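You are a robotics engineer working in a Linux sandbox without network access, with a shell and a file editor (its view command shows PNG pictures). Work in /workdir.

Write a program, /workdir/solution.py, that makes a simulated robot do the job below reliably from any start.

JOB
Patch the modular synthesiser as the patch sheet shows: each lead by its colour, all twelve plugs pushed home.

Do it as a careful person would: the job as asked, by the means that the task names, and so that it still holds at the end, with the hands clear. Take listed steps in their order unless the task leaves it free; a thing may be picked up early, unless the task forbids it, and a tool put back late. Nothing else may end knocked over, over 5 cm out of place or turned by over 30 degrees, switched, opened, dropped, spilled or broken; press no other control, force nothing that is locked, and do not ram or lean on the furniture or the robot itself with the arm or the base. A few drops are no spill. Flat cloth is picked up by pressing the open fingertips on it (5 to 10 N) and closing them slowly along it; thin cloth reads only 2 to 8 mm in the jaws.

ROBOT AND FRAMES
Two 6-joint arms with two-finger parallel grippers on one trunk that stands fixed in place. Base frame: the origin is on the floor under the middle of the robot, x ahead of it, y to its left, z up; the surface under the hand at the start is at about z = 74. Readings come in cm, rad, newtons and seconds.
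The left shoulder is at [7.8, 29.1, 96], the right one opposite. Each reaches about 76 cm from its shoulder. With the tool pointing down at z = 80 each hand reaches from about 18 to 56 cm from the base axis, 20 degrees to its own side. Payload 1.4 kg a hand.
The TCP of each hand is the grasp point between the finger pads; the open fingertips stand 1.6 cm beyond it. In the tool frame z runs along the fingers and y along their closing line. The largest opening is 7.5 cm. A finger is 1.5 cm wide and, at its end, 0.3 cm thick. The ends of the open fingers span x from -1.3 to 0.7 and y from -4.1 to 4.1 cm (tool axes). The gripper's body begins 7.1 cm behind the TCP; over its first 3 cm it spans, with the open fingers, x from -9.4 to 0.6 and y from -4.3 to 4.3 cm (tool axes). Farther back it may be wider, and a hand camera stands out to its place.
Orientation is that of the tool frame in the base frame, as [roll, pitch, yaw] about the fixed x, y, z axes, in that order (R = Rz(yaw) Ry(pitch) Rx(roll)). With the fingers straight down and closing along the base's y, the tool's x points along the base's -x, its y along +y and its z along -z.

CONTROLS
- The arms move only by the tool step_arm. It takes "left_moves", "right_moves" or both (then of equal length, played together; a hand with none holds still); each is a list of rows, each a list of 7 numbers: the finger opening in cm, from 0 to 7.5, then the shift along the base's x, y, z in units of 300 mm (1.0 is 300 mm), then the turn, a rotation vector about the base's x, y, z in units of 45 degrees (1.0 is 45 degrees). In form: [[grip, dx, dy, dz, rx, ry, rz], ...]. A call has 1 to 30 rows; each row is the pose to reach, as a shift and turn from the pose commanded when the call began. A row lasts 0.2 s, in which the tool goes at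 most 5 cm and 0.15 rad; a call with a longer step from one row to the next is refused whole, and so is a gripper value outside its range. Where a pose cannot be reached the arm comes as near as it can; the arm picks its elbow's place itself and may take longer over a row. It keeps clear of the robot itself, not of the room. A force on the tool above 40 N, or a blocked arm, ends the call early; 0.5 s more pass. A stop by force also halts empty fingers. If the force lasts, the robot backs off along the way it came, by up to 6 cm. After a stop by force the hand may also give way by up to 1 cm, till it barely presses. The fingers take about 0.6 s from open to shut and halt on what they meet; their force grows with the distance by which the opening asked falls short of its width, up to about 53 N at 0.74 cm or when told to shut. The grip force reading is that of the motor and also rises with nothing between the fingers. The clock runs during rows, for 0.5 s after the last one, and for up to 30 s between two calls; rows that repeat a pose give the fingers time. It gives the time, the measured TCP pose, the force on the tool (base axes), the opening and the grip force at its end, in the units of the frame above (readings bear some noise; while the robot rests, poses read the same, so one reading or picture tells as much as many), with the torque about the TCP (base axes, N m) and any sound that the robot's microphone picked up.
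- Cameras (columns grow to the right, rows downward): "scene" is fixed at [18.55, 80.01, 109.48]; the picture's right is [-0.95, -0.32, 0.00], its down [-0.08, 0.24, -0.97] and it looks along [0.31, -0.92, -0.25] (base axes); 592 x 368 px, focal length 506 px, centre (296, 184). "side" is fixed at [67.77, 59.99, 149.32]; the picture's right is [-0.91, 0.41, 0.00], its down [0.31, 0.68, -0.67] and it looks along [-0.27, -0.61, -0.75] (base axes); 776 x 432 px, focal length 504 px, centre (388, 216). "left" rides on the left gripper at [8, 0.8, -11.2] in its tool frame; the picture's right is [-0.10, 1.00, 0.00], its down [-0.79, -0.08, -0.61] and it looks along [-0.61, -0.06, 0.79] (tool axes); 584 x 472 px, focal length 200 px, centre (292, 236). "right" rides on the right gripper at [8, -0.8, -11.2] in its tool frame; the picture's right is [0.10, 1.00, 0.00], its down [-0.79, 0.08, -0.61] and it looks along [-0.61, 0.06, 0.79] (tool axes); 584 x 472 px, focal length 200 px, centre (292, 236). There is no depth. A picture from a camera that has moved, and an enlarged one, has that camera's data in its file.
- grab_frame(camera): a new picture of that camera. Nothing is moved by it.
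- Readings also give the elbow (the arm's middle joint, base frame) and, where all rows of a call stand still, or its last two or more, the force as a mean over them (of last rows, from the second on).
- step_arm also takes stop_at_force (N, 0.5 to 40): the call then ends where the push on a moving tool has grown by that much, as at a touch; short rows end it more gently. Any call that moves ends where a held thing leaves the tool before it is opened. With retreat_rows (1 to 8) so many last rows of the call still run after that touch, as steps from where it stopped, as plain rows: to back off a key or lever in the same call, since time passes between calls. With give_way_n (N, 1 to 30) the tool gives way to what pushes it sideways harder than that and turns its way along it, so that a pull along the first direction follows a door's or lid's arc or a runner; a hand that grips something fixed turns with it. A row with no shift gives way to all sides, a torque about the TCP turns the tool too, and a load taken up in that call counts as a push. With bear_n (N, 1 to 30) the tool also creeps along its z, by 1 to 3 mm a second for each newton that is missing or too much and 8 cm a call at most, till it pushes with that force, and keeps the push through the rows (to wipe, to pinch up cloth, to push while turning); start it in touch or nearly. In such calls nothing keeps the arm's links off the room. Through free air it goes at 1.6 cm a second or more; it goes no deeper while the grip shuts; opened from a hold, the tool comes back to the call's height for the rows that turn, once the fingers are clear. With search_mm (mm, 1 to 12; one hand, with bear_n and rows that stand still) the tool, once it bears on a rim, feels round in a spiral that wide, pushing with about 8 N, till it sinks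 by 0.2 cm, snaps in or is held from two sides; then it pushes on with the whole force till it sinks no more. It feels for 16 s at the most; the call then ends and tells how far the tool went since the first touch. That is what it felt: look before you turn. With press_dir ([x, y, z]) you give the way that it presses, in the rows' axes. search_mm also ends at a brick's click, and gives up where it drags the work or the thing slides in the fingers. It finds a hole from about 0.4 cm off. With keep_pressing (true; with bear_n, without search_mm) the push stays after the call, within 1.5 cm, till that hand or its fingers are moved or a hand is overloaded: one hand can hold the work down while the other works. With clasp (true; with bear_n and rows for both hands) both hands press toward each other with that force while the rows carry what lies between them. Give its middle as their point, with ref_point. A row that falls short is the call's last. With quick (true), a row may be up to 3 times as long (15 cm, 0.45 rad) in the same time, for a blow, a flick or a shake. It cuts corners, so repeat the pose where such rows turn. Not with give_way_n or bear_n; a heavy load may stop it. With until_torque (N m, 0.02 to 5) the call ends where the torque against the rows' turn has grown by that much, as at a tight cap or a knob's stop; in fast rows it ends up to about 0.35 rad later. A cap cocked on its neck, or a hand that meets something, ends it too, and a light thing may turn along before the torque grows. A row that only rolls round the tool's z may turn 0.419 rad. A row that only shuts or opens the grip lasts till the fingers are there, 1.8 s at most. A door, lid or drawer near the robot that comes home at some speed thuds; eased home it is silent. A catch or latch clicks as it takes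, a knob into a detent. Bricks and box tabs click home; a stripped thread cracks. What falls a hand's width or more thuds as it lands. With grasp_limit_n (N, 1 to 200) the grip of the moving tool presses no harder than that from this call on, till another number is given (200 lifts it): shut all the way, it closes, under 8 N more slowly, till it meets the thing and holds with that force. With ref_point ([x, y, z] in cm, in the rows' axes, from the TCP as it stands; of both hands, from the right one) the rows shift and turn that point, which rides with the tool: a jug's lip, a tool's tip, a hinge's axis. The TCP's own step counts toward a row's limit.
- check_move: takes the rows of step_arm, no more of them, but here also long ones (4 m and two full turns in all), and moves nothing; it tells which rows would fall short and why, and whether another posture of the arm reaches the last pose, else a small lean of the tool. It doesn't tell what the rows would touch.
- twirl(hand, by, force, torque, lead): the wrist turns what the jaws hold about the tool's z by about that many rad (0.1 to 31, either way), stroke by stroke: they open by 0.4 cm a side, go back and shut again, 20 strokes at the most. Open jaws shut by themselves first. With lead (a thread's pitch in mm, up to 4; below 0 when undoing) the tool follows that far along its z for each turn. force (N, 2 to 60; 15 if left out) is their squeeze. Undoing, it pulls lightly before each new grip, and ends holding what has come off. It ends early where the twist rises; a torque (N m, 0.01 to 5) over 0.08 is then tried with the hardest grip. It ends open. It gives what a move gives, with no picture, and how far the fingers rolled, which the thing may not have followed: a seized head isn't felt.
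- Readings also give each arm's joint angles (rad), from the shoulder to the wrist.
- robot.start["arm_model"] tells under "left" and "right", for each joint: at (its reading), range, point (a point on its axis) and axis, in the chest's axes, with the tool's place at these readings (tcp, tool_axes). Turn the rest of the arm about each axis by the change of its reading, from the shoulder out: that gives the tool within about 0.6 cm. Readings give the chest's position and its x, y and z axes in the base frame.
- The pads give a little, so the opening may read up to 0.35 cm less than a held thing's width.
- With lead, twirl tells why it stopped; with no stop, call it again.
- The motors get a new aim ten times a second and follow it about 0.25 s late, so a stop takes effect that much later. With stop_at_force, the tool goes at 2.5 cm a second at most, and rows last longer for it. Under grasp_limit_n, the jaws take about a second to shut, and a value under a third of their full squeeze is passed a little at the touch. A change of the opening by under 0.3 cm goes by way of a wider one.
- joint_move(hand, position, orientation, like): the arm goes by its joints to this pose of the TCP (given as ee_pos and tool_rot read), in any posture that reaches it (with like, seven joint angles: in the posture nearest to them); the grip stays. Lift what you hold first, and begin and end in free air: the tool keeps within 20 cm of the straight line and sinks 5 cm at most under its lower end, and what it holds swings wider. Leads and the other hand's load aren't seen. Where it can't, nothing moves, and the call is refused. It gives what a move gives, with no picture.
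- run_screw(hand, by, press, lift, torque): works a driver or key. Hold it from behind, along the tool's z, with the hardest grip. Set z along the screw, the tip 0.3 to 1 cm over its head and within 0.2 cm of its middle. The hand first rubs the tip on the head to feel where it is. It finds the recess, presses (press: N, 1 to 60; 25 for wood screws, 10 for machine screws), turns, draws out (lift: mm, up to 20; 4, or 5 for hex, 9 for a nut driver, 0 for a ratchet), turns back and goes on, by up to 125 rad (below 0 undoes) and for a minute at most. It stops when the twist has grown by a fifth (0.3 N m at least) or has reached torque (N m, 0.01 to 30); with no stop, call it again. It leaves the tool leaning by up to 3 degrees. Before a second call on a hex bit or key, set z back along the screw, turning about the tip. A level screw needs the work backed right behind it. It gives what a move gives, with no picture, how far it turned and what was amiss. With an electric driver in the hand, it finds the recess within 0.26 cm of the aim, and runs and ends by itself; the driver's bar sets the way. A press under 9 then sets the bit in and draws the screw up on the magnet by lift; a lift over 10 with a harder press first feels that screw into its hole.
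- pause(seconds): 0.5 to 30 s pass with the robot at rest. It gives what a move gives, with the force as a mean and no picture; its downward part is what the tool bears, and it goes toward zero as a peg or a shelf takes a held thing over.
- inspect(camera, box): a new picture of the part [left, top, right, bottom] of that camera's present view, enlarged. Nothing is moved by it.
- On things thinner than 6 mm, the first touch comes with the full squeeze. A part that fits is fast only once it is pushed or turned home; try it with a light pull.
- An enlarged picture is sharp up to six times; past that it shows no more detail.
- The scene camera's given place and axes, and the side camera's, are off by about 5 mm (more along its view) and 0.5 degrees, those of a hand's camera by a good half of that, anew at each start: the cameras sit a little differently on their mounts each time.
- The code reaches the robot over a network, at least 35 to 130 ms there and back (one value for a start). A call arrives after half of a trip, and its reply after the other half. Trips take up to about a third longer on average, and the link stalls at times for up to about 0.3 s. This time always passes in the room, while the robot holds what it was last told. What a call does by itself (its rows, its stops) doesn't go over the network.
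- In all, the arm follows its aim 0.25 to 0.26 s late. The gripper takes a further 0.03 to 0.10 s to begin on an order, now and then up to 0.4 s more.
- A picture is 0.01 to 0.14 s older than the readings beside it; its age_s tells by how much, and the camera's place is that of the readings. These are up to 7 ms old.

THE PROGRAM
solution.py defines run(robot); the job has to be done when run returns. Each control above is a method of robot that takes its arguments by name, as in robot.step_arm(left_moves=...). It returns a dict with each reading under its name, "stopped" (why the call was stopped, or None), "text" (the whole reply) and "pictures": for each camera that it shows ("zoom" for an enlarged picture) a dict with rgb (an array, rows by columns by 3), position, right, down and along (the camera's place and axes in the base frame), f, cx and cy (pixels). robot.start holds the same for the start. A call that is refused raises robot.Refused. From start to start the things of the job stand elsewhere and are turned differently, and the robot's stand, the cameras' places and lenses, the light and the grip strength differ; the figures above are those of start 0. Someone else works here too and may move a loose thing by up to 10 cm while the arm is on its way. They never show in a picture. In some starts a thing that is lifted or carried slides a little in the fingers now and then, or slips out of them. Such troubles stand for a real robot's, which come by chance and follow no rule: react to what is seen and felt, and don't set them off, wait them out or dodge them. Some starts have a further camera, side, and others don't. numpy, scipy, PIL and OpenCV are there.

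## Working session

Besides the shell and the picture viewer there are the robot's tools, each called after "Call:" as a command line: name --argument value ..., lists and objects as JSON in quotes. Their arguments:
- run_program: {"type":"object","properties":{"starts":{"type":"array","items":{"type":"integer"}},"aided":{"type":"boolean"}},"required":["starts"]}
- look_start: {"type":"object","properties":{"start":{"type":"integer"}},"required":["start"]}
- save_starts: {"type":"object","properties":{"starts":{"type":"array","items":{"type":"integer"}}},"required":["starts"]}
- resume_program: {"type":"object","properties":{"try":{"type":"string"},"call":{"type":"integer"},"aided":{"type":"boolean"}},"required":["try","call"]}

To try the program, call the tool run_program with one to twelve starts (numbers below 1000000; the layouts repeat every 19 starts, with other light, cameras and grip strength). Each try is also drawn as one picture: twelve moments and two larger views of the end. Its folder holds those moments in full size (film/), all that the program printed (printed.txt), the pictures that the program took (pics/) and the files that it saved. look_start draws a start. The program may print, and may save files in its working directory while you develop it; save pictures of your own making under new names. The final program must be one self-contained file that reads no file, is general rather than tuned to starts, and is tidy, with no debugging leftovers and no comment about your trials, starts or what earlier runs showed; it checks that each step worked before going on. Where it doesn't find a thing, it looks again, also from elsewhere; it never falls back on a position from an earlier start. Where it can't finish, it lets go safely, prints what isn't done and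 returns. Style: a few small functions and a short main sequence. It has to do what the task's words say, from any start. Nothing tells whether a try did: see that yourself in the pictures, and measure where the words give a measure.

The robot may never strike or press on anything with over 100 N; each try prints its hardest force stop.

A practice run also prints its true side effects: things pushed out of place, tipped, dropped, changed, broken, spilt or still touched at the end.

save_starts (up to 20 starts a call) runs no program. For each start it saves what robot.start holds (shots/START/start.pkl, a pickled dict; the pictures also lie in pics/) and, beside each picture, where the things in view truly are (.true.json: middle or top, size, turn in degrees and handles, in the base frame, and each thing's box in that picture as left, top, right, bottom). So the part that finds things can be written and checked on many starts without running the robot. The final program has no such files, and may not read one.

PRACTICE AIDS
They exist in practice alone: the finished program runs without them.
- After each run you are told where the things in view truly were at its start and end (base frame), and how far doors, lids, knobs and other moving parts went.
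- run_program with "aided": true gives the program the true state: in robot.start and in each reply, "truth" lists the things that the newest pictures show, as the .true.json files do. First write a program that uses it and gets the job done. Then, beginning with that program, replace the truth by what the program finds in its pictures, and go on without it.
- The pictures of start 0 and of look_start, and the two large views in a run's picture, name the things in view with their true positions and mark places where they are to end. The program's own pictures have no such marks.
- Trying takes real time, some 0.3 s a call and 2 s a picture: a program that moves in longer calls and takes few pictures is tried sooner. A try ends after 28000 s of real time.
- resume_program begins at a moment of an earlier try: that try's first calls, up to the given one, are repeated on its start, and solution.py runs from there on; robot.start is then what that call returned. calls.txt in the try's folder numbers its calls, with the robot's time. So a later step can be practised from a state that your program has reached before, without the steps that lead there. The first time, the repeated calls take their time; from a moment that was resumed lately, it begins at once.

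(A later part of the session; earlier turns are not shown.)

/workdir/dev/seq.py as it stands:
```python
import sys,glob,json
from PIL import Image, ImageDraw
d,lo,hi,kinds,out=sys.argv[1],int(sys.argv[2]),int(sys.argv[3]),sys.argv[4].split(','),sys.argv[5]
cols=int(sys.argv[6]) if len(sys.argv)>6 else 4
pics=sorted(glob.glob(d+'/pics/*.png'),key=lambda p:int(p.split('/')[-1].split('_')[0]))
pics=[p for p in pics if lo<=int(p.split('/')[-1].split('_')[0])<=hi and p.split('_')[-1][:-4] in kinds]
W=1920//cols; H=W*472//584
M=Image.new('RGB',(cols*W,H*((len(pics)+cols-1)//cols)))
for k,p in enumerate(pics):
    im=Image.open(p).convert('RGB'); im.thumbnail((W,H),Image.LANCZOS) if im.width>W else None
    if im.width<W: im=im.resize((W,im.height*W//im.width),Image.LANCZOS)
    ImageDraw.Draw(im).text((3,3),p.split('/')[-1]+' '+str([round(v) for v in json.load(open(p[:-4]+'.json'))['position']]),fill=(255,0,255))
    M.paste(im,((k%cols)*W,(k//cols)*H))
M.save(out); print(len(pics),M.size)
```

Call:
run_program --starts '[290,309,286,287,288,292,297,298,300,301,302,303]' --aided false

```text
start 290: the program ran to its end; ended at 814 s after 547 calls; force stops 0; side effects: none; picture: runs/033_start290/film.png
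truly, at the start (base frame, cm): red patch lead middle [33.0, -2.0, 74.3]; red plug middle [33.1, 11.2, 74.6], turned 0.0 degrees; red plug middle [32.8, -15.2, 74.6], turned 179.0 degrees; yellow patch lead middle [36.0, 1.4, 74.3]; yellow plug middle [35.9, 17.6, 74.6], turned -179.0 degrees; yellow plug middle [36.4, -14.8, 74.6], turned 1.0 degrees; blue patch lead middle [38.6, -4.7, 74.3]; blue plug middle [39.7, 13.5, 74.6], turned 176.0 degrees; blue plug middle [37.7, -22.9, 74.6], turned -3.0 degrees; green patch lead middle [65.1, -11.6, 74.5]; green plug middle [60.8, 1.9, 74.6], turned 16.0 degrees; green plug middle [67.9, -25.5, 74.6], turned -171.0 degrees; purple patch lead middle [42.8, -7.5, 74.3]; purple plug middle [42.7, 11.7, 74.6], turned 179.0 degrees; purple plug middle [42.9, -26.7, 74.6], turned 1.0 degrees; orange patch lead middle [65.0, 3.0, 74.3]
truly, at the end (base frame, cm): red patch lead middle [52.3, 10.4, 86.9]; red plug middle [51.8, 14.0, 80.0], turned 5.0 degrees; red plug middle [51.8, 10.4, 80.0], turned 110.0 degrees; yellow patch lead middle [51.2, 8.8, 88.4]; yellow plug middle [48.4, 15.7, 80.0], turned -8.0 degrees; yellow plug middle [51.9, 3.5, 80.0], turned 115.0 degrees; blue patch lead middle [52.5, -0.9, 88.9]; blue plug middle [51.9, 7.0, 80.0], turned 79.0 degrees; blue plug middle [52.0, -10.5, 80.0], turned 165.0 degrees; green patch lead middle [47.9, -9.3, 87.8]; green plug middle [48.6, -5.3, 80.1], turned -117.0 degrees; green plug middle [48.7, -12.3, 80.1], turned -79.0 degrees; purple patch lead middle [49.9, -7.9, 88.8]; purple plug middle [48.5, 1.7, 80.0], turned 25.0 degrees; purple plug middle [48.7, -19.3, 80.0], turned -155.0 degrees; orange patch lead middle [51.9, -15.5, 87.5]
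All twelve plugs are home.

start 309: the program ran to its end; ended at 942 s after 633 calls; force stops 0; side effects: none; picture: runs/033_start309/film.png
truly, at the start (base frame, cm): red patch lead middle [33.0, -2.0, 74.3]; red plug middle [33.1, 11.3, 74.6], turned 0.0 degrees; red plug middle [32.8, -15.1, 74.6], turned 179.0 degrees; yellow patch lead middle [36.0, 1.4, 74.3]; yellow plug middle [35.9, 17.6, 74.6], turned -179.0 degrees; yellow plug middle [36.4, -14.8, 74.6], turned 1.0 degrees; blue patch lead middle [38.6, -4.7, 74.3]; blue plug middle [39.7, 13.5, 74.6], turned 176.0 degrees; blue plug middle [37.7, -22.9, 74.6], turned -3.0 degrees; green patch lead middle [65.1, -11.6, 74.5]; green plug middle [60.8, 1.9, 74.6], turned 16.0 degrees; green plug middle [67.9, -25.5, 74.6], turned -171.0 degrees; purple patch lead middle [42.8, -7.5, 74.3]; purple plug middle [42.7, 11.7, 74.6], turned 179.0 degrees; purple plug middle [42.9, -26.7, 74.6], turned 1.0 degrees; orange patch lead middle [65.0, 3.0, 74.3]
truly, at the end (base frame, cm): red patch lead middle [52.6, 10.7, 87.0]; red plug middle [51.8, 14.0, 80.0], turned 4.0 degrees; red plug middle [51.8, 10.5, 80.0], turned 120.0 degrees; yellow patch lead middle [51.6, 8.9, 88.3]; yellow plug middle [48.4, 15.7, 80.0], turned 3.0 degrees; yellow plug middle [51.9, 3.5, 80.0], turned 105.0 degrees; blue patch lead middle [52.9, -1.1, 88.9]; blue plug middle [51.9, 7.0, 80.0], turned 53.0 degrees; blue plug middle [52.1, -10.5, 80.0], turned 175.0 degrees; green patch lead middle [48.9, -9.2, 87.9]; green plug middle [48.6, -5.3, 80.0], turned -68.0 degrees; green plug middle [48.7, -12.3, 80.0], turned -99.0 degrees; purple patch lead middle [51.0, -9.0, 88.5]; purple plug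 middle [48.6, 1.7, 80.0], turned -66.0 degrees; purple plug middle [48.8, -19.3, 80.0], turned -132.0 degrees; orange patch lead middle [51.2, -14.9, 87.3]
Trouble: the orange plug isn't seen to sit well in the jaws
Trouble: the jaws didn't close on the plug alone
Trouble: the jaws didn't close on the plug alone
All twelve plugs are home.

start 286: the program ran to its end; ended at 788 s after 533 calls; force stops 0; side effects: none; picture: runs/033_start286/film.png
truly, at the start (base frame, cm): red patch lead middle [32.8, -8.7, 74.3]; red plug middle [32.3, 4.4, 74.6], turned 2.0 degrees; red plug middle [33.2, -21.9, 74.6], turned -178.0 degrees; yellow patch lead middle [36.4, -3.0, 74.3]; yellow plug middle [35.8, 13.2, 74.6], turned -178.0 degrees; yellow plug middle [37.2, -19.2, 74.6], turned 3.0 degrees; blue patch lead middle [40.3, -4.1, 74.3]; blue plug middle [40.4, 14.1, 74.6], turned 180.0 degrees; blue plug middle [40.4, -22.3, 74.6], turned 0.0 degrees; green patch lead middle [70.9, 2.2, 74.3]; green plug middle [70.3, 16.4, 74.6], turned 2.0 degrees; green plug middle [71.2, -12.0, 74.6], turned -179.0 degrees; purple patch lead middle [43.3, -4.7, 74.3]; purple plug middle [43.3, 14.5, 74.6], turned 179.0 degrees; purple plug middle [43.3, -23.9, 74.6], turned 1.0 degrees; orange patch lead middle [68.3, -7.5, 74.3]
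truly, at the end (base frame, cm): red patch lead middle [53.3, 9.1, 86.9]; red plug middle [52.5, 12.7, 80.0], turned 14.0 degrees; red plug middle [52.9, 9.1, 80.0], turned 118.0 degrees; yellow patch lead middle [52.4, 7.3, 88.3]; yellow plug middle [48.9, 14.0, 80.0], turned 4.0 degrees; yellow plug middle [53.7, 2.2, 80.0], turned 145.0 degrees; blue patch lead middle [54.8, -2.2, 88.9]; blue plug middle [53.3, 5.7, 80.0], turned 79.0 degrees; blue plug middle [55.3, -11.7, 80.0], turned 175.0 degrees; green patch lead middle [51.8, -10.1, 88.0]; green plug middle [51.3, -6.9, 80.1], turned -88.0 degrees; green plug middle [52.1, -13.8, 80.0], turned -92.0 degrees; purple patch lead middle [52.5, -9.4, 88.9]; purple plug middle [50.5, 0.1, 80.1], turned 62.0 degrees; purple plug middle [52.9, -20.8, 80.0], turned -174.0 degrees; orange patch lead middle [56.8, -18.4, 87.1]
All twelve plugs are home.

start 287: the program ran to its end; ended at 1115 s after 761 calls; force stops 0; side effects: none; picture: runs/033_start287/film.png
truly, at the start (base frame, cm): red patch lead middle [33.9, 19.8, 74.3]; red plug middle [24.5, 29.1, 74.6], turned 46.0 degrees; red plug middle [43.2, 10.5, 74.6], turned -135.0 degrees; yellow patch lead middle [32.3, 27.0, 74.3]; yellow plug middle [21.1, 38.7, 74.6], turned -136.0 degrees; yellow plug middle [43.6, 15.4, 74.6], turned 44.0 degrees; blue patch lead middle [34.9, 29.1, 74.3]; blue plug middle [22.1, 42.1, 74.6], turned -135.0 degrees; blue plug middle [47.9, 16.3, 74.6], turned 45.0 degrees; green patch lead middle [54.6, 51.8, 74.3]; green plug middle [44.6, 61.8, 74.6], turned 45.0 degrees; green plug middle [64.6, 41.7, 74.6], turned -135.0 degrees; purple patch lead middle [37.5, 30.8, 74.3]; purple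 plug middle [23.9, 44.4, 74.6], turned -136.0 degrees; purple plug middle [51.1, 17.3, 74.6], turned 46.0 degrees; orange patch lead middle [54.0, 48.2, 74.3]
truly, at the end (base frame, cm): red patch lead middle [39.6, 48.0, 86.9]; red plug middle [36.7, 49.9, 80.0], turned 59.0 degrees; red plug middle [39.0, 47.2, 80.0], turned -153.0 degrees; yellow patch lead middle [39.8, 46.2, 88.2]; yellow plug middle [33.0, 49.0, 80.0], turned 76.0 degrees; yellow plug middle [43.6, 42.0, 80.1], turned 163.0 degrees; blue patch lead middle [48.3, 38.2, 89.0]; blue plug middle [41.3, 44.6, 80.1], turned 44.0 degrees; blue plug middle [52.8, 31.4, 80.0], turned -166.0 degrees; green patch lead middle [52.0, 31.0, 86.7]; green plug middle [51.4, 27.9, 80.0], turned 19.0 degrees; green plug middle [46.8, 33.2, 80.0], turned -144.0 degrees; purple patch lead middle [51.7, 30.0, 86.9]; purple plug middle [42.2, 38.4, 80.0], turned -45.0 degrees; purple plug middle [55.9, 22.6, 80.0], turned -14.0 degrees; orange patch lead middle [54.8, 28.8, 86.8]
Trouble: the jaws didn't close on the plug alone
Trouble: the jaws didn't close on the plug alone
Trouble: the orange plug isn't seen to sit well in the jaws
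Trouble: the green plug didn't enter FILTER CUTOFF
Trouble: the left arm stopped on its way: it fell behind its aim
Trouble: the jaws didn't close on the plug alone
Trouble: the jaws didn't close on the plug alone
All twelve plugs are home.

start 288: the program ran to its end; ended at 751 s after 486 calls; force stops 0; side effects: none; picture: runs/033_start288/film.png
truly, at the start (base frame, cm): red patch lead middle [28.6, -10.2, 74.3]; red plug middle [28.5, 3.0, 74.6], turned 0.0 degrees; red plug middle [28.5, -23.4, 74.6], turned 180.0 degrees; yellow patch lead middle [31.3, -6.5, 74.3]; yellow plug middle [30.7, 9.7, 74.6], turned -178.0 degrees; yellow plug middle [32.1, -22.7, 74.6], turned 3.0 degrees; blue patch lead middle [35.3, -9.1, 74.3]; blue plug middle [35.4, 9.1, 74.6], turned 180.0 degrees; blue plug middle [35.4, -27.3, 74.6], turned 0.0 degrees; green patch lead middle [66.3, -11.9, 74.3]; green plug middle [66.7, 2.3, 74.6], turned -2.0 degrees; green plug middle [65.7, -26.1, 74.6], turned 178.0 degrees; purple patch lead middle [40.8, -11.1, 74.3]; purple plug middle [41.8, 8.1, 74.6], turned 176.0 degrees; purple plug middle [39.9, -30.3, 74.6], turned -2.0 degrees; orange patch lead middle [62.6, -5.6, 74.3]
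truly, at the end (base frame, cm): red patch lead middle [50.7, 8.7, 87.4]; red plug middle [50.3, 9.6, 80.1], turned 49.0 degrees; red plug middle [50.4, 6.1, 80.0], turned 176.0 degrees; yellow patch lead middle [49.8, 4.4, 88.3]; yellow plug middle [46.9, 11.3, 80.0], turned 0.0 degrees; yellow plug middle [50.4, -0.9, 80.0], turned 120.0 degrees; blue patch lead middle [51.1, -5.5, 88.9]; blue plug middle [50.4, 2.6, 80.0], turned 76.0 degrees; blue plug middle [50.5, -14.9, 80.0], turned 166.0 degrees; green patch lead middle [44.3, -14.9, 83.0]; green plug middle [47.1, -9.7, 80.0], turned -60.0 degrees; green plug middle [47.1, -16.7, 80.0], turned -99.0 degrees; purple patch lead middle [47.4, -15.2, 84.0]; purple plug middle [47.0, -2.7, 80.0], turned -7.0 degrees; purple plug middle [47.2, -23.7, 80.0], turned 117.0 degrees; orange patch lead middle [51.0, -18.3, 87.0]
All twelve plugs are home.

start 292: the program ran to its end; ended at 754 s after 499 calls; force stops 0; side effects: none; picture: runs/033_start292/film.png
truly, at the start (base frame, cm): red patch lead middle [30.1, 25.6, 74.3]; red plug middle [20.8, 35.0, 74.6], turned 45.0 degrees; red plug middle [39.3, 16.2, 74.6], turned -136.0 degrees; yellow patch lead middle [31.3, 28.5, 74.3]; yellow plug middle [19.9, 40.0, 74.6], turned -135.0 degrees; yellow plug middle [42.8, 17.1, 74.6], turned 45.0 degrees; blue patch lead middle [34.9, 29.2, 74.3]; blue plug middle [22.1, 42.1, 74.6], turned -135.0 degrees; blue plug middle [47.9, 16.3, 74.6], turned 45.0 degrees; green patch lead middle [61.8, 45.6, 74.3]; green plug middle [52.0, 55.8, 74.6], turned 44.0 degrees; green plug middle [71.6, 35.3, 74.6], turned -137.0 degrees; purple patch lead middle [38.9, 31.3, 74.3]; purple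 plug middle [25.6, 45.2, 74.6], turned -137.0 degrees; purple plug middle [52.3, 17.5, 74.6], turned 45.0 degrees; orange patch lead middle [50.1, 53.4, 74.3]
truly, at the end (base frame, cm): red patch lead middle [35.6, 51.6, 86.7]; red plug middle [32.6, 53.6, 80.1], turned 73.0 degrees; red plug middle [35.0, 51.0, 80.0], turned -110.0 degrees; yellow patch lead middle [36.0, 49.5, 88.2]; yellow plug middle [28.9, 52.7, 80.0], turned 6.0 degrees; yellow plug middle [39.7, 45.8, 80.0], turned -59.0 degrees; blue patch lead middle [44.2, 41.9, 89.0]; blue plug middle [37.3, 48.4, 80.0], turned 53.0 degrees; blue plug middle [49.0, 35.4, 80.0], turned 166.0 degrees; green patch lead middle [46.3, 35.3, 87.7]; green plug middle [43.0, 37.0, 80.0], turned -8.0 degrees; green plug middle [47.7, 31.8, 80.0], turned 2.0 degrees; purple patch lead middle [46.6, 35.0, 88.9]; purple plug middle [38.3, 42.2, 80.0], turned 45.0 degrees; purple plug middle [52.3, 26.6, 80.0], turned -179.0 degrees; orange patch lead middle [54.1, 30.3, 86.7]
Trouble: the jaws didn't close on the plug alone
Trouble: the jaws didn't close on the plug alone
All twelve plugs are home.

start 297: the program ran to its end; ended at 1071 s after 796 calls; force stops 0; side effects: none; picture: runs/033_start297/film.png
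truly, at the start (base frame, cm): red patch lead middle [32.9, -10.4, 74.3]; red plug middle [32.7, 2.8, 74.6], turned 1.0 degrees; red plug middle [33.0, -23.5, 74.6], turned -180.0 degrees; yellow patch lead middle [36.9, -3.5, 74.3]; yellow plug middle [37.2, 12.7, 74.6], turned 179.0 degrees; yellow plug middle [36.8, -19.7, 74.6], turned 0.0 degrees; blue patch lead middle [40.3, -4.1, 74.3]; blue plug middle [40.4, 14.1, 74.6], turned 180.0 degrees; blue plug middle [40.4, -22.3, 74.6], turned 0.0 degrees; green patch lead middle [71.4, -0.1, 74.3]; green plug middle [71.8, 14.1, 74.6], turned -1.0 degrees; green plug middle [71.0, -14.3, 74.6], turned 178.0 degrees; purple patch lead middle [43.3, -4.7, 74.3]; purple plug middle [43.3, 14.5, 74.6], turned 179.0 degrees; purple plug middle [43.3, -23.9, 74.6], turned 1.0 degrees; orange patch lead middle [67.9, 5.9, 74.3]
truly, at the end (base frame, cm): red patch lead middle [54.4, 8.0, 87.2]; red plug middle [53.6, 9.1, 80.0], turned 59.0 degrees; red plug middle [53.5, 5.5, 80.0], turned 164.0 degrees; yellow patch lead middle [52.6, 3.9, 88.4]; yellow plug middle [50.3, 11.0, 80.0], turned -7.0 degrees; yellow plug middle [53.3, -1.4, 80.0], turned 119.0 degrees; blue patch lead middle [51.2, -7.6, 86.9]; blue plug middle [53.4, 2.1, 80.0], turned 64.0 degrees; blue plug middle [52.8, -15.4, 80.0], turned 173.0 degrees; green patch lead middle [51.2, -12.0, 83.3]; green plug middle [49.5, -10.0, 80.0], turned 177.0 degrees; green plug middle [49.3, -17.1, 80.0], turned 25.0 degrees; purple patch lead middle [48.6, -13.8, 88.5]; purple plug middle [49.8, -3.1, 80.0], turned 115.0 degrees; purple plug middle [49.0, -24.0, 80.0], turned 95.0 degrees; orange patch lead middle [49.6, -20.9, 83.8]
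Trouble: the left arm stopped on its way: it fell behind its aim
Trouble: the jaws didn't close on the plug alone
Trouble: the green plug isn't seen to sit well in the jaws
Trouble: the jaws didn't close on the plug alone
All twelve plugs are home.

start 298: the program ran to its end; ended at 917 s after 603 calls; force stops 0; side effects: none; picture: runs/033_start298/film.png
truly, at the start (base frame, cm): red patch lead middle [29.9, 24.9, 74.3]; red plug middle [20.9, 34.6, 74.6], turned 43.0 degrees; red plug middle [38.8, 15.1, 74.6], turned -138.0 degrees; yellow patch lead middle [34.9, 24.9, 74.3]; yellow plug middle [23.6, 36.5, 74.6], turned -136.0 degrees; yellow plug middle [46.3, 13.4, 74.6], turned 45.0 degrees; blue patch lead middle [38.5, 25.6, 74.3]; blue plug middle [25.7, 38.5, 74.6], turned -135.0 degrees; blue plug middle [51.4, 12.8, 74.6], turned 45.0 degrees; green patch lead middle [58.2, 48.3, 74.3]; green plug middle [48.1, 58.3, 74.6], turned 45.0 degrees; green plug middle [68.2, 38.2, 74.6], turned -135.0 degrees; purple patch lead middle [41.0, 27.3, 74.3]; purple plug middle [27.4, 40.9, 74.6], turned -136.0 degrees; purple plug middle [54.6, 13.8, 74.6], turned 46.0 degrees; orange patch lead middle [60.5, 40.8, 74.3]
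truly, at the end (base frame, cm): red patch lead middle [41.2, 41.1, 86.9]; red plug middle [38.1, 42.9, 80.0], turned 62.0 degrees; red plug middle [40.7, 40.6, 80.0], turned 165.0 degrees; yellow patch lead middle [41.5, 39.2, 88.4]; yellow plug middle [34.5, 41.5, 80.0], turned 49.0 degrees; yellow plug middle [46.0, 36.0, 80.0], turned -178.0 degrees; blue patch lead middle [50.5, 32.5, 89.0]; blue plug middle [43.4, 38.3, 80.0], turned 46.0 degrees; blue plug middle [56.5, 26.7, 80.0], turned 175.0 degrees; green patch lead middle [52.5, 23.6, 87.4]; green plug middle [50.3, 27.6, 80.0], turned -70.0 degrees; green plug middle [55.6, 23.0, 80.0], turned -10.0 degrees; purple patch lead middle [53.6, 26.7, 88.7]; purple plug middle [45.0, 32.3, 80.0], turned 31.0 degrees; purple plug middle [60.8, 18.4, 80.0], turned -160.0 degrees; orange patch lead middle [61.5, 22.4, 87.2]
Trouble: the jaws didn't close on the plug alone
All twelve plugs are home.

start 300: the program ran to its end; ended at 1268 s after 795 calls; force stops 2, the hardest at 41 N; side effects: none; picture: runs/033_start300/film.png
truly, at the start (base frame, cm): red patch lead middle [33.4, -8.0, 74.3]; red plug middle [33.8, 5.2, 74.6], turned -2.0 degrees; red plug middle [32.8, -21.2, 74.6], turned 178.0 degrees; yellow patch lead middle [36.4, -7.1, 74.3]; yellow plug middle [37.1, 9.1, 74.6], turned 177.0 degrees; yellow plug middle [35.9, -23.3, 74.6], turned -2.0 degrees; blue patch lead middle [40.3, -9.1, 74.3]; blue plug middle [40.4, 9.1, 74.6], turned 180.0 degrees; blue plug middle [40.4, -27.3, 74.6], turned 0.0 degrees; green patch lead middle [71.0, -6.5, 74.3]; green plug middle [70.8, 7.7, 74.6], turned 1.0 degrees; green plug middle [71.1, -20.7, 74.6], turned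 -180.0 degrees; purple patch lead middle [43.9, -13.9, 74.3]; purple plug middle [43.3, 5.3, 74.6], turned -180.0 degrees; purple plug middle [44.5, -33.1, 74.6], turned 3.0 degrees; orange patch lead middle [67.6, -6.4, 74.3]
truly, at the end (base frame, cm): red patch lead middle [54.0, 4.5, 87.0]; red plug middle [53.3, 7.8, 80.0], turned 32.0 degrees; red plug middle [53.7, 4.3, 80.0], turned 102.0 degrees; yellow patch lead middle [53.2, 2.9, 88.3]; yellow plug middle [49.8, 9.2, 80.0], turned 10.0 degrees; yellow plug middle [54.3, -2.7, 80.0], turned 140.0 degrees; blue patch lead middle [55.5, -7.2, 88.9]; blue plug middle [54.0, 0.8, 80.0], turned 72.0 degrees; blue plug middle [55.7, -16.6, 80.0], turned 167.0 degrees; green patch lead middle [53.2, -14.6, 87.4]; green plug middle [52.4, -18.7, 80.0], turned -105.0 degrees; green plug middle [51.8, -11.7, 80.0], turned -74.0 degrees; purple patch lead middle [53.1, -14.3, 88.9]; purple plug middle [51.1, -4.8, 80.0], turned 55.0 degrees; purple plug middle [53.1, -25.7, 80.0], turned -172.0 degrees; orange patch lead middle [57.9, -20.4, 86.5]
Trouble: the jaws didn't close on the plug alone
Trouble: the jaws didn't close on the plug alone
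Trouble: the jaws didn't close on the plug alone
Trouble: the right arm stopped on its way: stopped in row 3 (right hand): the force on the tool passed its limit at 40 N (the readings are from after the stop); the commanded pose is now the measured one
Trouble: the orange plug isn't seen to sit well in the jaws
Trouble: the jaws didn't close on the plug alone
Trouble: the green plug didn't enter LFO SINE
All twelve plugs are home.

start 301: the program ran to its end; ended at 7143 s after 4689 calls; force stops 0; side effects: none; picture: runs/033_start301/film.png
truly, at the start (base frame, cm): red patch lead middle [36.7, 17.4, 74.3]; red plug middle [27.4, 26.8, 74.6], turned 45.0 degrees; red plug middle [45.8, 7.9, 74.6], turned -136.0 degrees; yellow patch lead middle [37.2, 22.2, 74.3]; yellow plug middle [25.7, 33.5, 74.6], turned -135.0 degrees; yellow plug middle [48.9, 11.0, 74.6], turned 46.0 degrees; blue patch lead middle [42.9, 19.7, 74.3]; blue plug middle [30.4, 33.0, 74.6], turned -137.0 degrees; blue plug middle [55.4, 6.5, 74.6], turned 44.0 degrees; green patch lead middle [57.1, 49.8, 74.3]; green plug middle [47.1, 59.9, 74.6], turned 45.0 degrees; green plug middle [67.0, 39.6, 74.6], turned -136.0 degrees; purple patch lead middle [41.8, 25.6, 74.3]; purple plug middle [28.4, 39.4, 74.6], turned -137.0 degrees; purple plug middle [55.2, 11.8, 74.6], turned 45.0 degrees; orange patch lead middle [62.5, 39.0, 74.3]
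truly, at the end (base frame, cm): red patch lead middle [36.1, 18.2, 74.3]; red plug middle [26.6, 27.4, 74.6], turned 47.0 degrees; red plug middle [44.5, 8.1, 74.6], turned -146.0 degrees; yellow patch lead middle [45.5, 19.7, 74.3]; yellow plug middle [35.2, 27.2, 74.6], turned -57.0 degrees; yellow plug middle [55.9, 7.4, 74.6], turned 46.0 degrees; blue patch lead middle [47.2, 21.8, 74.6]; blue plug middle [34.6, 30.6, 74.6], turned -67.0 degrees; blue plug middle [59.1, 8.3, 74.6], turned -134.0 degrees; green patch lead middle [53.7, 19.2, 74.3]; green plug middle [42.4, 25.8, 74.6], turned -81.0 degrees; green plug middle [64.4, 9.9, 74.6], turned 46.0 degrees; purple patch lead middle [39.2, 18.9, 74.5]; purple plug middle [46.5, 7.5, 74.8], turned -30.0 degrees; purple plug middle [31.8, 30.3, 74.6], turned 125.0 degrees; orange patch lead middle [64.2, 15.5, 80.5]
d's camera doesn't show the panel
Trouble: the hand's camera doesn't show the panel
Trouble: the hand's camera doesn't show the panel
Trouble: the hand's camera doesn't show the panel
Trouble: the hand's camera doesn't show the panel
Trouble: the hand's camera doesn't show the panel
Trouble: the hand's camera doesn't show the panel
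Trouble: the hand's camera doesn't show the panel
Trouble: the hand's camera doesn't show the panel
Trouble: the hand's camera doesn't show the panel
Trouble: the hand's camera doesn't show the panel
Trouble: SEQ GATE isn't in view
Trouble: the jaws didn't close on the plug alone
Trouble: the hand's camera doesn't show the panel
Trouble: the hand's camera doesn't show the panel
Trouble: the hand's camera doesn't show the panel
Trouble: the hand's camera doesn't show the panel
Trouble: SEQ GATE isn't in view
Trouble: the hand's camera doesn't show the panel
Trouble: the hand's camera doesn't show the panel
Trouble: OSC PULSE isn't in view
Trouble: the hand's camera doesn't show the panel
Trouble: the hand's camera doesn't show the panel
Trouble: OSC PULSE isn't in view
Trouble: the hand's camera doesn't show the panel
Trouble: the hand's camera doesn't show the panel
Trouble: the hand's camera doesn't show the panel
Trouble: the hand's camera doesn't show the panel
Trouble: the hand's camera doesn't show the panel
Trouble: the hand's camera doesn't show the panel
Trouble: the hand's camera doesn't show the panel
Trouble: the green plug isn't where it was seen
Trouble: the green plug isn't where it was seen
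Trouble: the hand's camera doesn't show the panel
Trouble: the hand's camera doesn't show the panel
Trouble: the hand's camera doesn't show the panel
Trouble: the hand's camera doesn't show the panel
Trouble: the green plug isn't where it was seen
Trouble: the jaws didn't close on the plug alone
Trouble: the hand's camera doesn't show the panel
Trouble: the green plug isn't where it was seen
Trouble: the hand's camera doesn't show the panel
Trouble: the jaws didn't close on the plug alone
Trouble: the hand's camera doesn't show the panel
Trouble: the hand's camera doesn't show the panel
Trouble: ENV OUT isn't in view
Trouble: the jaws didn't close on the plug alone
Trouble: ENV OUT isn't in view
Trouble: the hand's camera doesn't show the panel
Trouble: the jaws didn't close on the plug alone
Not sure to be home: AMP IN, SEQ PITCH, OSC PITCH, ENV GATE, SEQ GATE, OSC PULSE, FILTER IN, LFO SINE, FILTER CUTOFF, ENV OUT, AMP LEVEL

start 302: the program ran to its end; ended at 758 s after 513 calls; force stops 0; side effects: none; picture: runs/033_start302/film.png
truly, at the start (base frame, cm): red patch lead middle [33.0, -17.5, 74.3]; red plug middle [32.7, -4.3, 74.6], turned 2.0 degrees; red plug middle [33.2, -30.7, 74.6], turned -179.0 degrees; yellow patch lead middle [36.3, -13.5, 74.3]; yellow plug middle [36.5, 2.7, 74.6], turned 179.0 degrees; yellow plug middle [36.3, -29.7, 74.6], turned 0.0 degrees; blue patch lead middle [39.8, -19.7, 74.3]; blue plug middle [39.6, -1.5, 74.6], turned -180.0 degrees; blue plug middle [40.1, -37.9, 74.6], turned 1.0 degrees; green patch lead middle [70.3, -12.0, 74.3]; green plug middle [70.2, 2.2, 74.6], turned 0.0 degrees; green plug middle [70.2, -26.2, 74.6], turned 180.0 degrees; purple patch lead middle [42.9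, -15.1, 74.3]; purple plug middle [42.7, 4.1, 74.6], turned 179.0 degrees; purple plug middle [43.1, -34.3, 74.6], turned 2.0 degrees; orange patch lead middle [67.1, -18.5, 74.3]
truly, at the end (base frame, cm): red patch lead middle [52.9, -1.6, 86.9]; red plug middle [52.5, 1.9, 80.0], turned 1.0 degrees; red plug middle [52.4, -1.6, 80.0], turned 142.0 degrees; yellow patch lead middle [51.3, -3.2, 88.4]; yellow plug middle [49.1, 3.8, 80.0], turned -3.0 degrees; yellow plug middle [52.2, -8.6, 80.0], turned 131.0 degrees; blue patch lead middle [49.0, -14.5, 83.7]; blue plug middle [52.3, -5.1, 80.1], turned 43.0 degrees; blue plug middle [52.0, -22.6, 80.1], turned -176.0 degrees; green patch lead middle [48.7, -20.3, 87.9]; green plug middle [48.7, -17.2, 80.1], turned 100.0 degrees; green plug middle [48.5, -24.3, 80.1], turned 19.0 degrees; purple patch lead middle [51.0, -19.5, 88.2]; purple plug middle [48.8, -10.3, 80.1], turned 46.0 degrees; purple plug middle [48.4, -31.3, 80.0], turned -167.0 degrees; orange patch lead middle [53.3, -26.3, 86.8]
Trouble: the green plug isn't seen to sit well in the jaws
All twelve plugs are home.

start 303: the program ran to its end; ended at 860 s after 558 calls; force stops 0; side effects: none; picture: runs/033_start303/film.png
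truly, at the start (base frame, cm): red patch lead middle [34.8, -1.3, 74.3]; red plug middle [34.9, 11.9, 74.6], turned 0.0 degrees; red plug middle [34.3, -14.5, 74.6], turned 178.0 degrees; yellow patch lead middle [35.2, 12.2, 74.3]; yellow plug middle [33.2, 28.3, 74.6], turned -173.0 degrees; yellow plug middle [37.3, -3.8, 74.6], turned 8.0 degrees; blue patch lead middle [39.1, 6.0, 74.3]; blue plug middle [39.1, 24.2, 74.6], turned 180.0 degrees; blue plug middle [39.2, -12.2, 74.6], turned 1.0 degrees; green patch lead middle [69.0, 15.4, 74.3]; green plug middle [66.3, 29.3, 74.6], turned 13.0 degrees; green plug middle [70.5, 1.3, 74.6], turned -179.0 degrees; purple patch lead middle [43.5, 7.3, 74.3]; purple plug middle [43.7, 26.5, 74.6], turned 178.0 degrees; purple plug middle [43.3, -11.9, 74.6], turned 0.0 degrees; orange patch lead middle [68.5, -1.9, 74.3]
truly, at the end (base frame, cm): red patch lead middle [56.2, 21.1, 86.5]; red plug middle [54.3, 21.2, 80.1], turned 65.0 degrees; red plug middle [54.4, 17.6, 80.0], turned -178.0 degrees; yellow patch lead middle [53.9, 15.9, 88.3]; yellow plug middle [50.9, 22.8, 80.0], turned 0.0 degrees; yellow plug middle [54.5, 10.7, 80.1], turned 109.0 degrees; blue patch lead middle [55.3, 6.3, 88.9]; blue plug middle [54.5, 14.2, 80.0], turned 73.0 degrees; blue plug middle [54.9, -3.3, 80.0], turned 175.0 degrees; green patch lead middle [51.9, -1.5, 87.9]; green plug middle [51.3, 1.9, 80.0], turned -79.0 degrees; green plug middle [51.5, -5.2, 80.0], turned -118.0 degrees; purple patch lead middle [52.5, -0.8, 88.9]; purple plug middle [51.2, 8.9, 80.0], turned 57.0 degrees; purple plug middle [51.7, -12.2, 80.1], turned -172.0 degrees; orange patch lead middle [55.4, -6.8, 87.0]
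Trouble: the jaws didn't close on the plug alone
All twelve plugs are home.
```

```bash
cd /workdir; head -30 runs/033_start301/printed.txt; sort runs/033_start301/printed.txt | uniq -c | sort -rn; python3 dev/seq.py runs/033_start301 0 215 scene,left,right,side tmp/s1.png 6
```

```text
Trouble: the jaws didn't close on the plug alone
Trouble: the jaws didn't close on the plug alone
Trouble: the hand's camera doesn't show the panel
Trouble: the orange plug isn't where it was seen
Trouble: the hand's camera doesn't show the panel
Trouble: the hand's camera doesn't show the panel
Trouble: the hand's camera doesn't show the panel
Trouble: the hand's camera doesn't show the panel
Trouble: the hand's camera doesn't show the panel
Trouble: the hand's camera doesn't show the panel
Trouble: the hand's camera doesn't show the panel
Trouble: the hand's camera doesn't show the panel
Trouble: the hand's camera doesn't show the panel
Trouble: the hand's camera doesn't show the panel
Trouble: the hand's camera doesn't show the panel
Trouble: the hand's camera doesn't show the panel
Trouble: the hand's camera doesn't show the panel
Trouble: the hand's camera doesn't show the panel
Trouble: the hand's camera doesn't show the panel
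Trouble: the hand's camera doesn't show the panel
Trouble: the hand's camera doesn't show the panel
Trouble: the hand's camera doesn't show the panel
Trouble: the hand's camera doesn't show the panel
Trouble: the hand's camera doesn't show the panel
Trouble: the hand's camera doesn't show the panel
Trouble: the hand's camera doesn't show the panel
Trouble: the hand's camera doesn't show the panel
Trouble: the hand's camera doesn't show the panel
Trouble: the hand's camera doesn't show the panel
Trouble: the hand's camera doesn't show the panel
    146 Trouble: the hand's camera doesn't show the panel
     10 Trouble: the jaws didn't close on the plug alone
      7 Trouble: the orange plug isn't where it was seen
      5 Trouble: the green plug isn't where it was seen
      4 Trouble: ENV OUT isn't in view
      2 Trouble: the yellow plug isn't where it was seen
      2 Trouble: SEQ GATE isn't in view
      2 Trouble: OSC PULSE isn't in view
      1 Trouble: the purple plug isn't where it was seen
      1 Trouble: the blue plug isn't where it was seen
      1 Trouble: AMP LEVEL isn't in view
      1 Trouble: AMP IN isn't in view
      1 Not sure to be home: AMP IN, SEQ PITCH, OSC PITCH, ENV GATE, SEQ GATE, OSC PULSE, FILTER IN, LFO SINE, FILTER CUTOFF, ENV OUT, AMP LEVEL
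27 (1920, 1290)
```

View /workdir/tmp/s1.png

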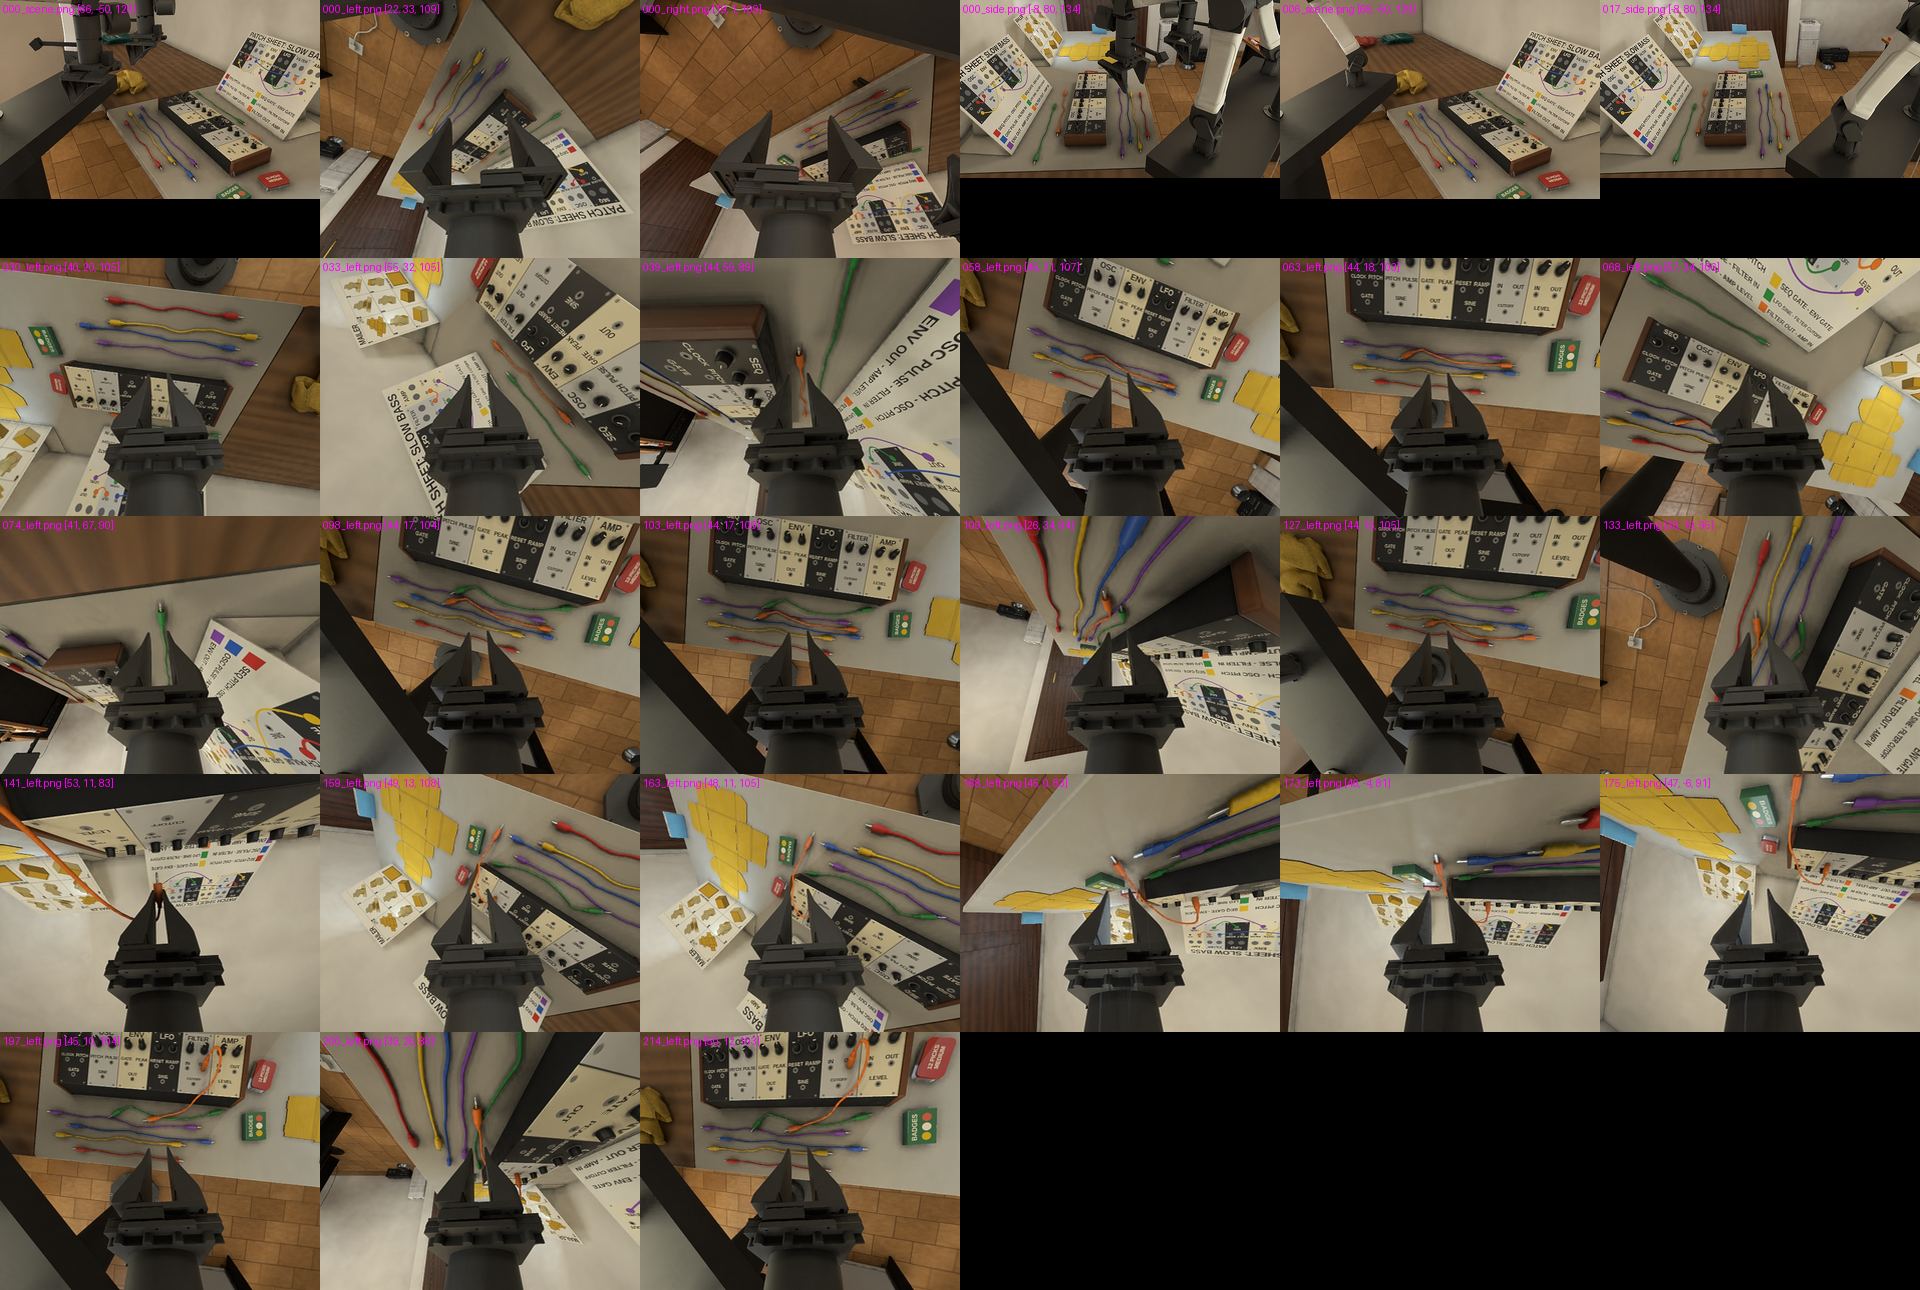

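```bash
cd /workdir; python3 dev/seq.py runs/033_start301 215 480 scene,left,right,side tmp/s1.png 6; ls runs/033_start301/pics/*.png | xargs -n1 basename | sort -n | awk -F_ '$1<420' | tr '\n' ' ' | sed 's/.png//g'
```

```text
51 (1920, 2322)
000_left 000_right 000_scene 000_side 006_scene 007_zoom 008_zoom 009_zoom 010_zoom 011_zoom 012_zoom 013_zoom 015_zoom 016_zoom 017_side 018_zoom 019_zoom 020_zoom 021_zoom 022_zoom 024_zoom 025_zoom 026_zoom 027_zoom 030_left 031_zoom 033_left 034_zoom 035_zoom 039_left 040_zoom 058_left 059_zoom 060_zoom 063_left 064_zoom 068_left 069_zoom 070_zoom 074_left 075_zoom 098_left 099_zoom 100_zoom 103_left 104_zoom 105_zoom 109_left 110_zoom 127_left 128_zoom 129_zoom 133_left 134_zoom 141_left 142_zoom 144_zoom 159_left 160_zoom 163_left 164_zoom 165_zoom 166_zoom 168_left 169_zoom 173_left 175_left 178_zoom 197_left 198_zoom 200_left 201_zoom 214_left 215_zoom 218_left 219_zoom 233_left 234_zoom 239_left 240_zoom 258_left 259_zoom 262_left 265_left 267_zoom 283_left 284_zoom 287_left 288_zoom 298_scene 299_zoom 300_zoom 303_left 306_left 320_scene 321_zoom 325_left 327_left 331_scene 332_zoom 335_left 338_left 342_scene 343_zoom 346_right 347_zoom 349_right 350_zoom 371_right 372_zoom 379_left 381_left 384_zoom 388_scene 389_zoom 392_left 394_left 397_scene 398_zoom 401_left 404_left 407_scene 408_zoom 410_left 412_left 415_scene 416_zoom 419_left 
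```

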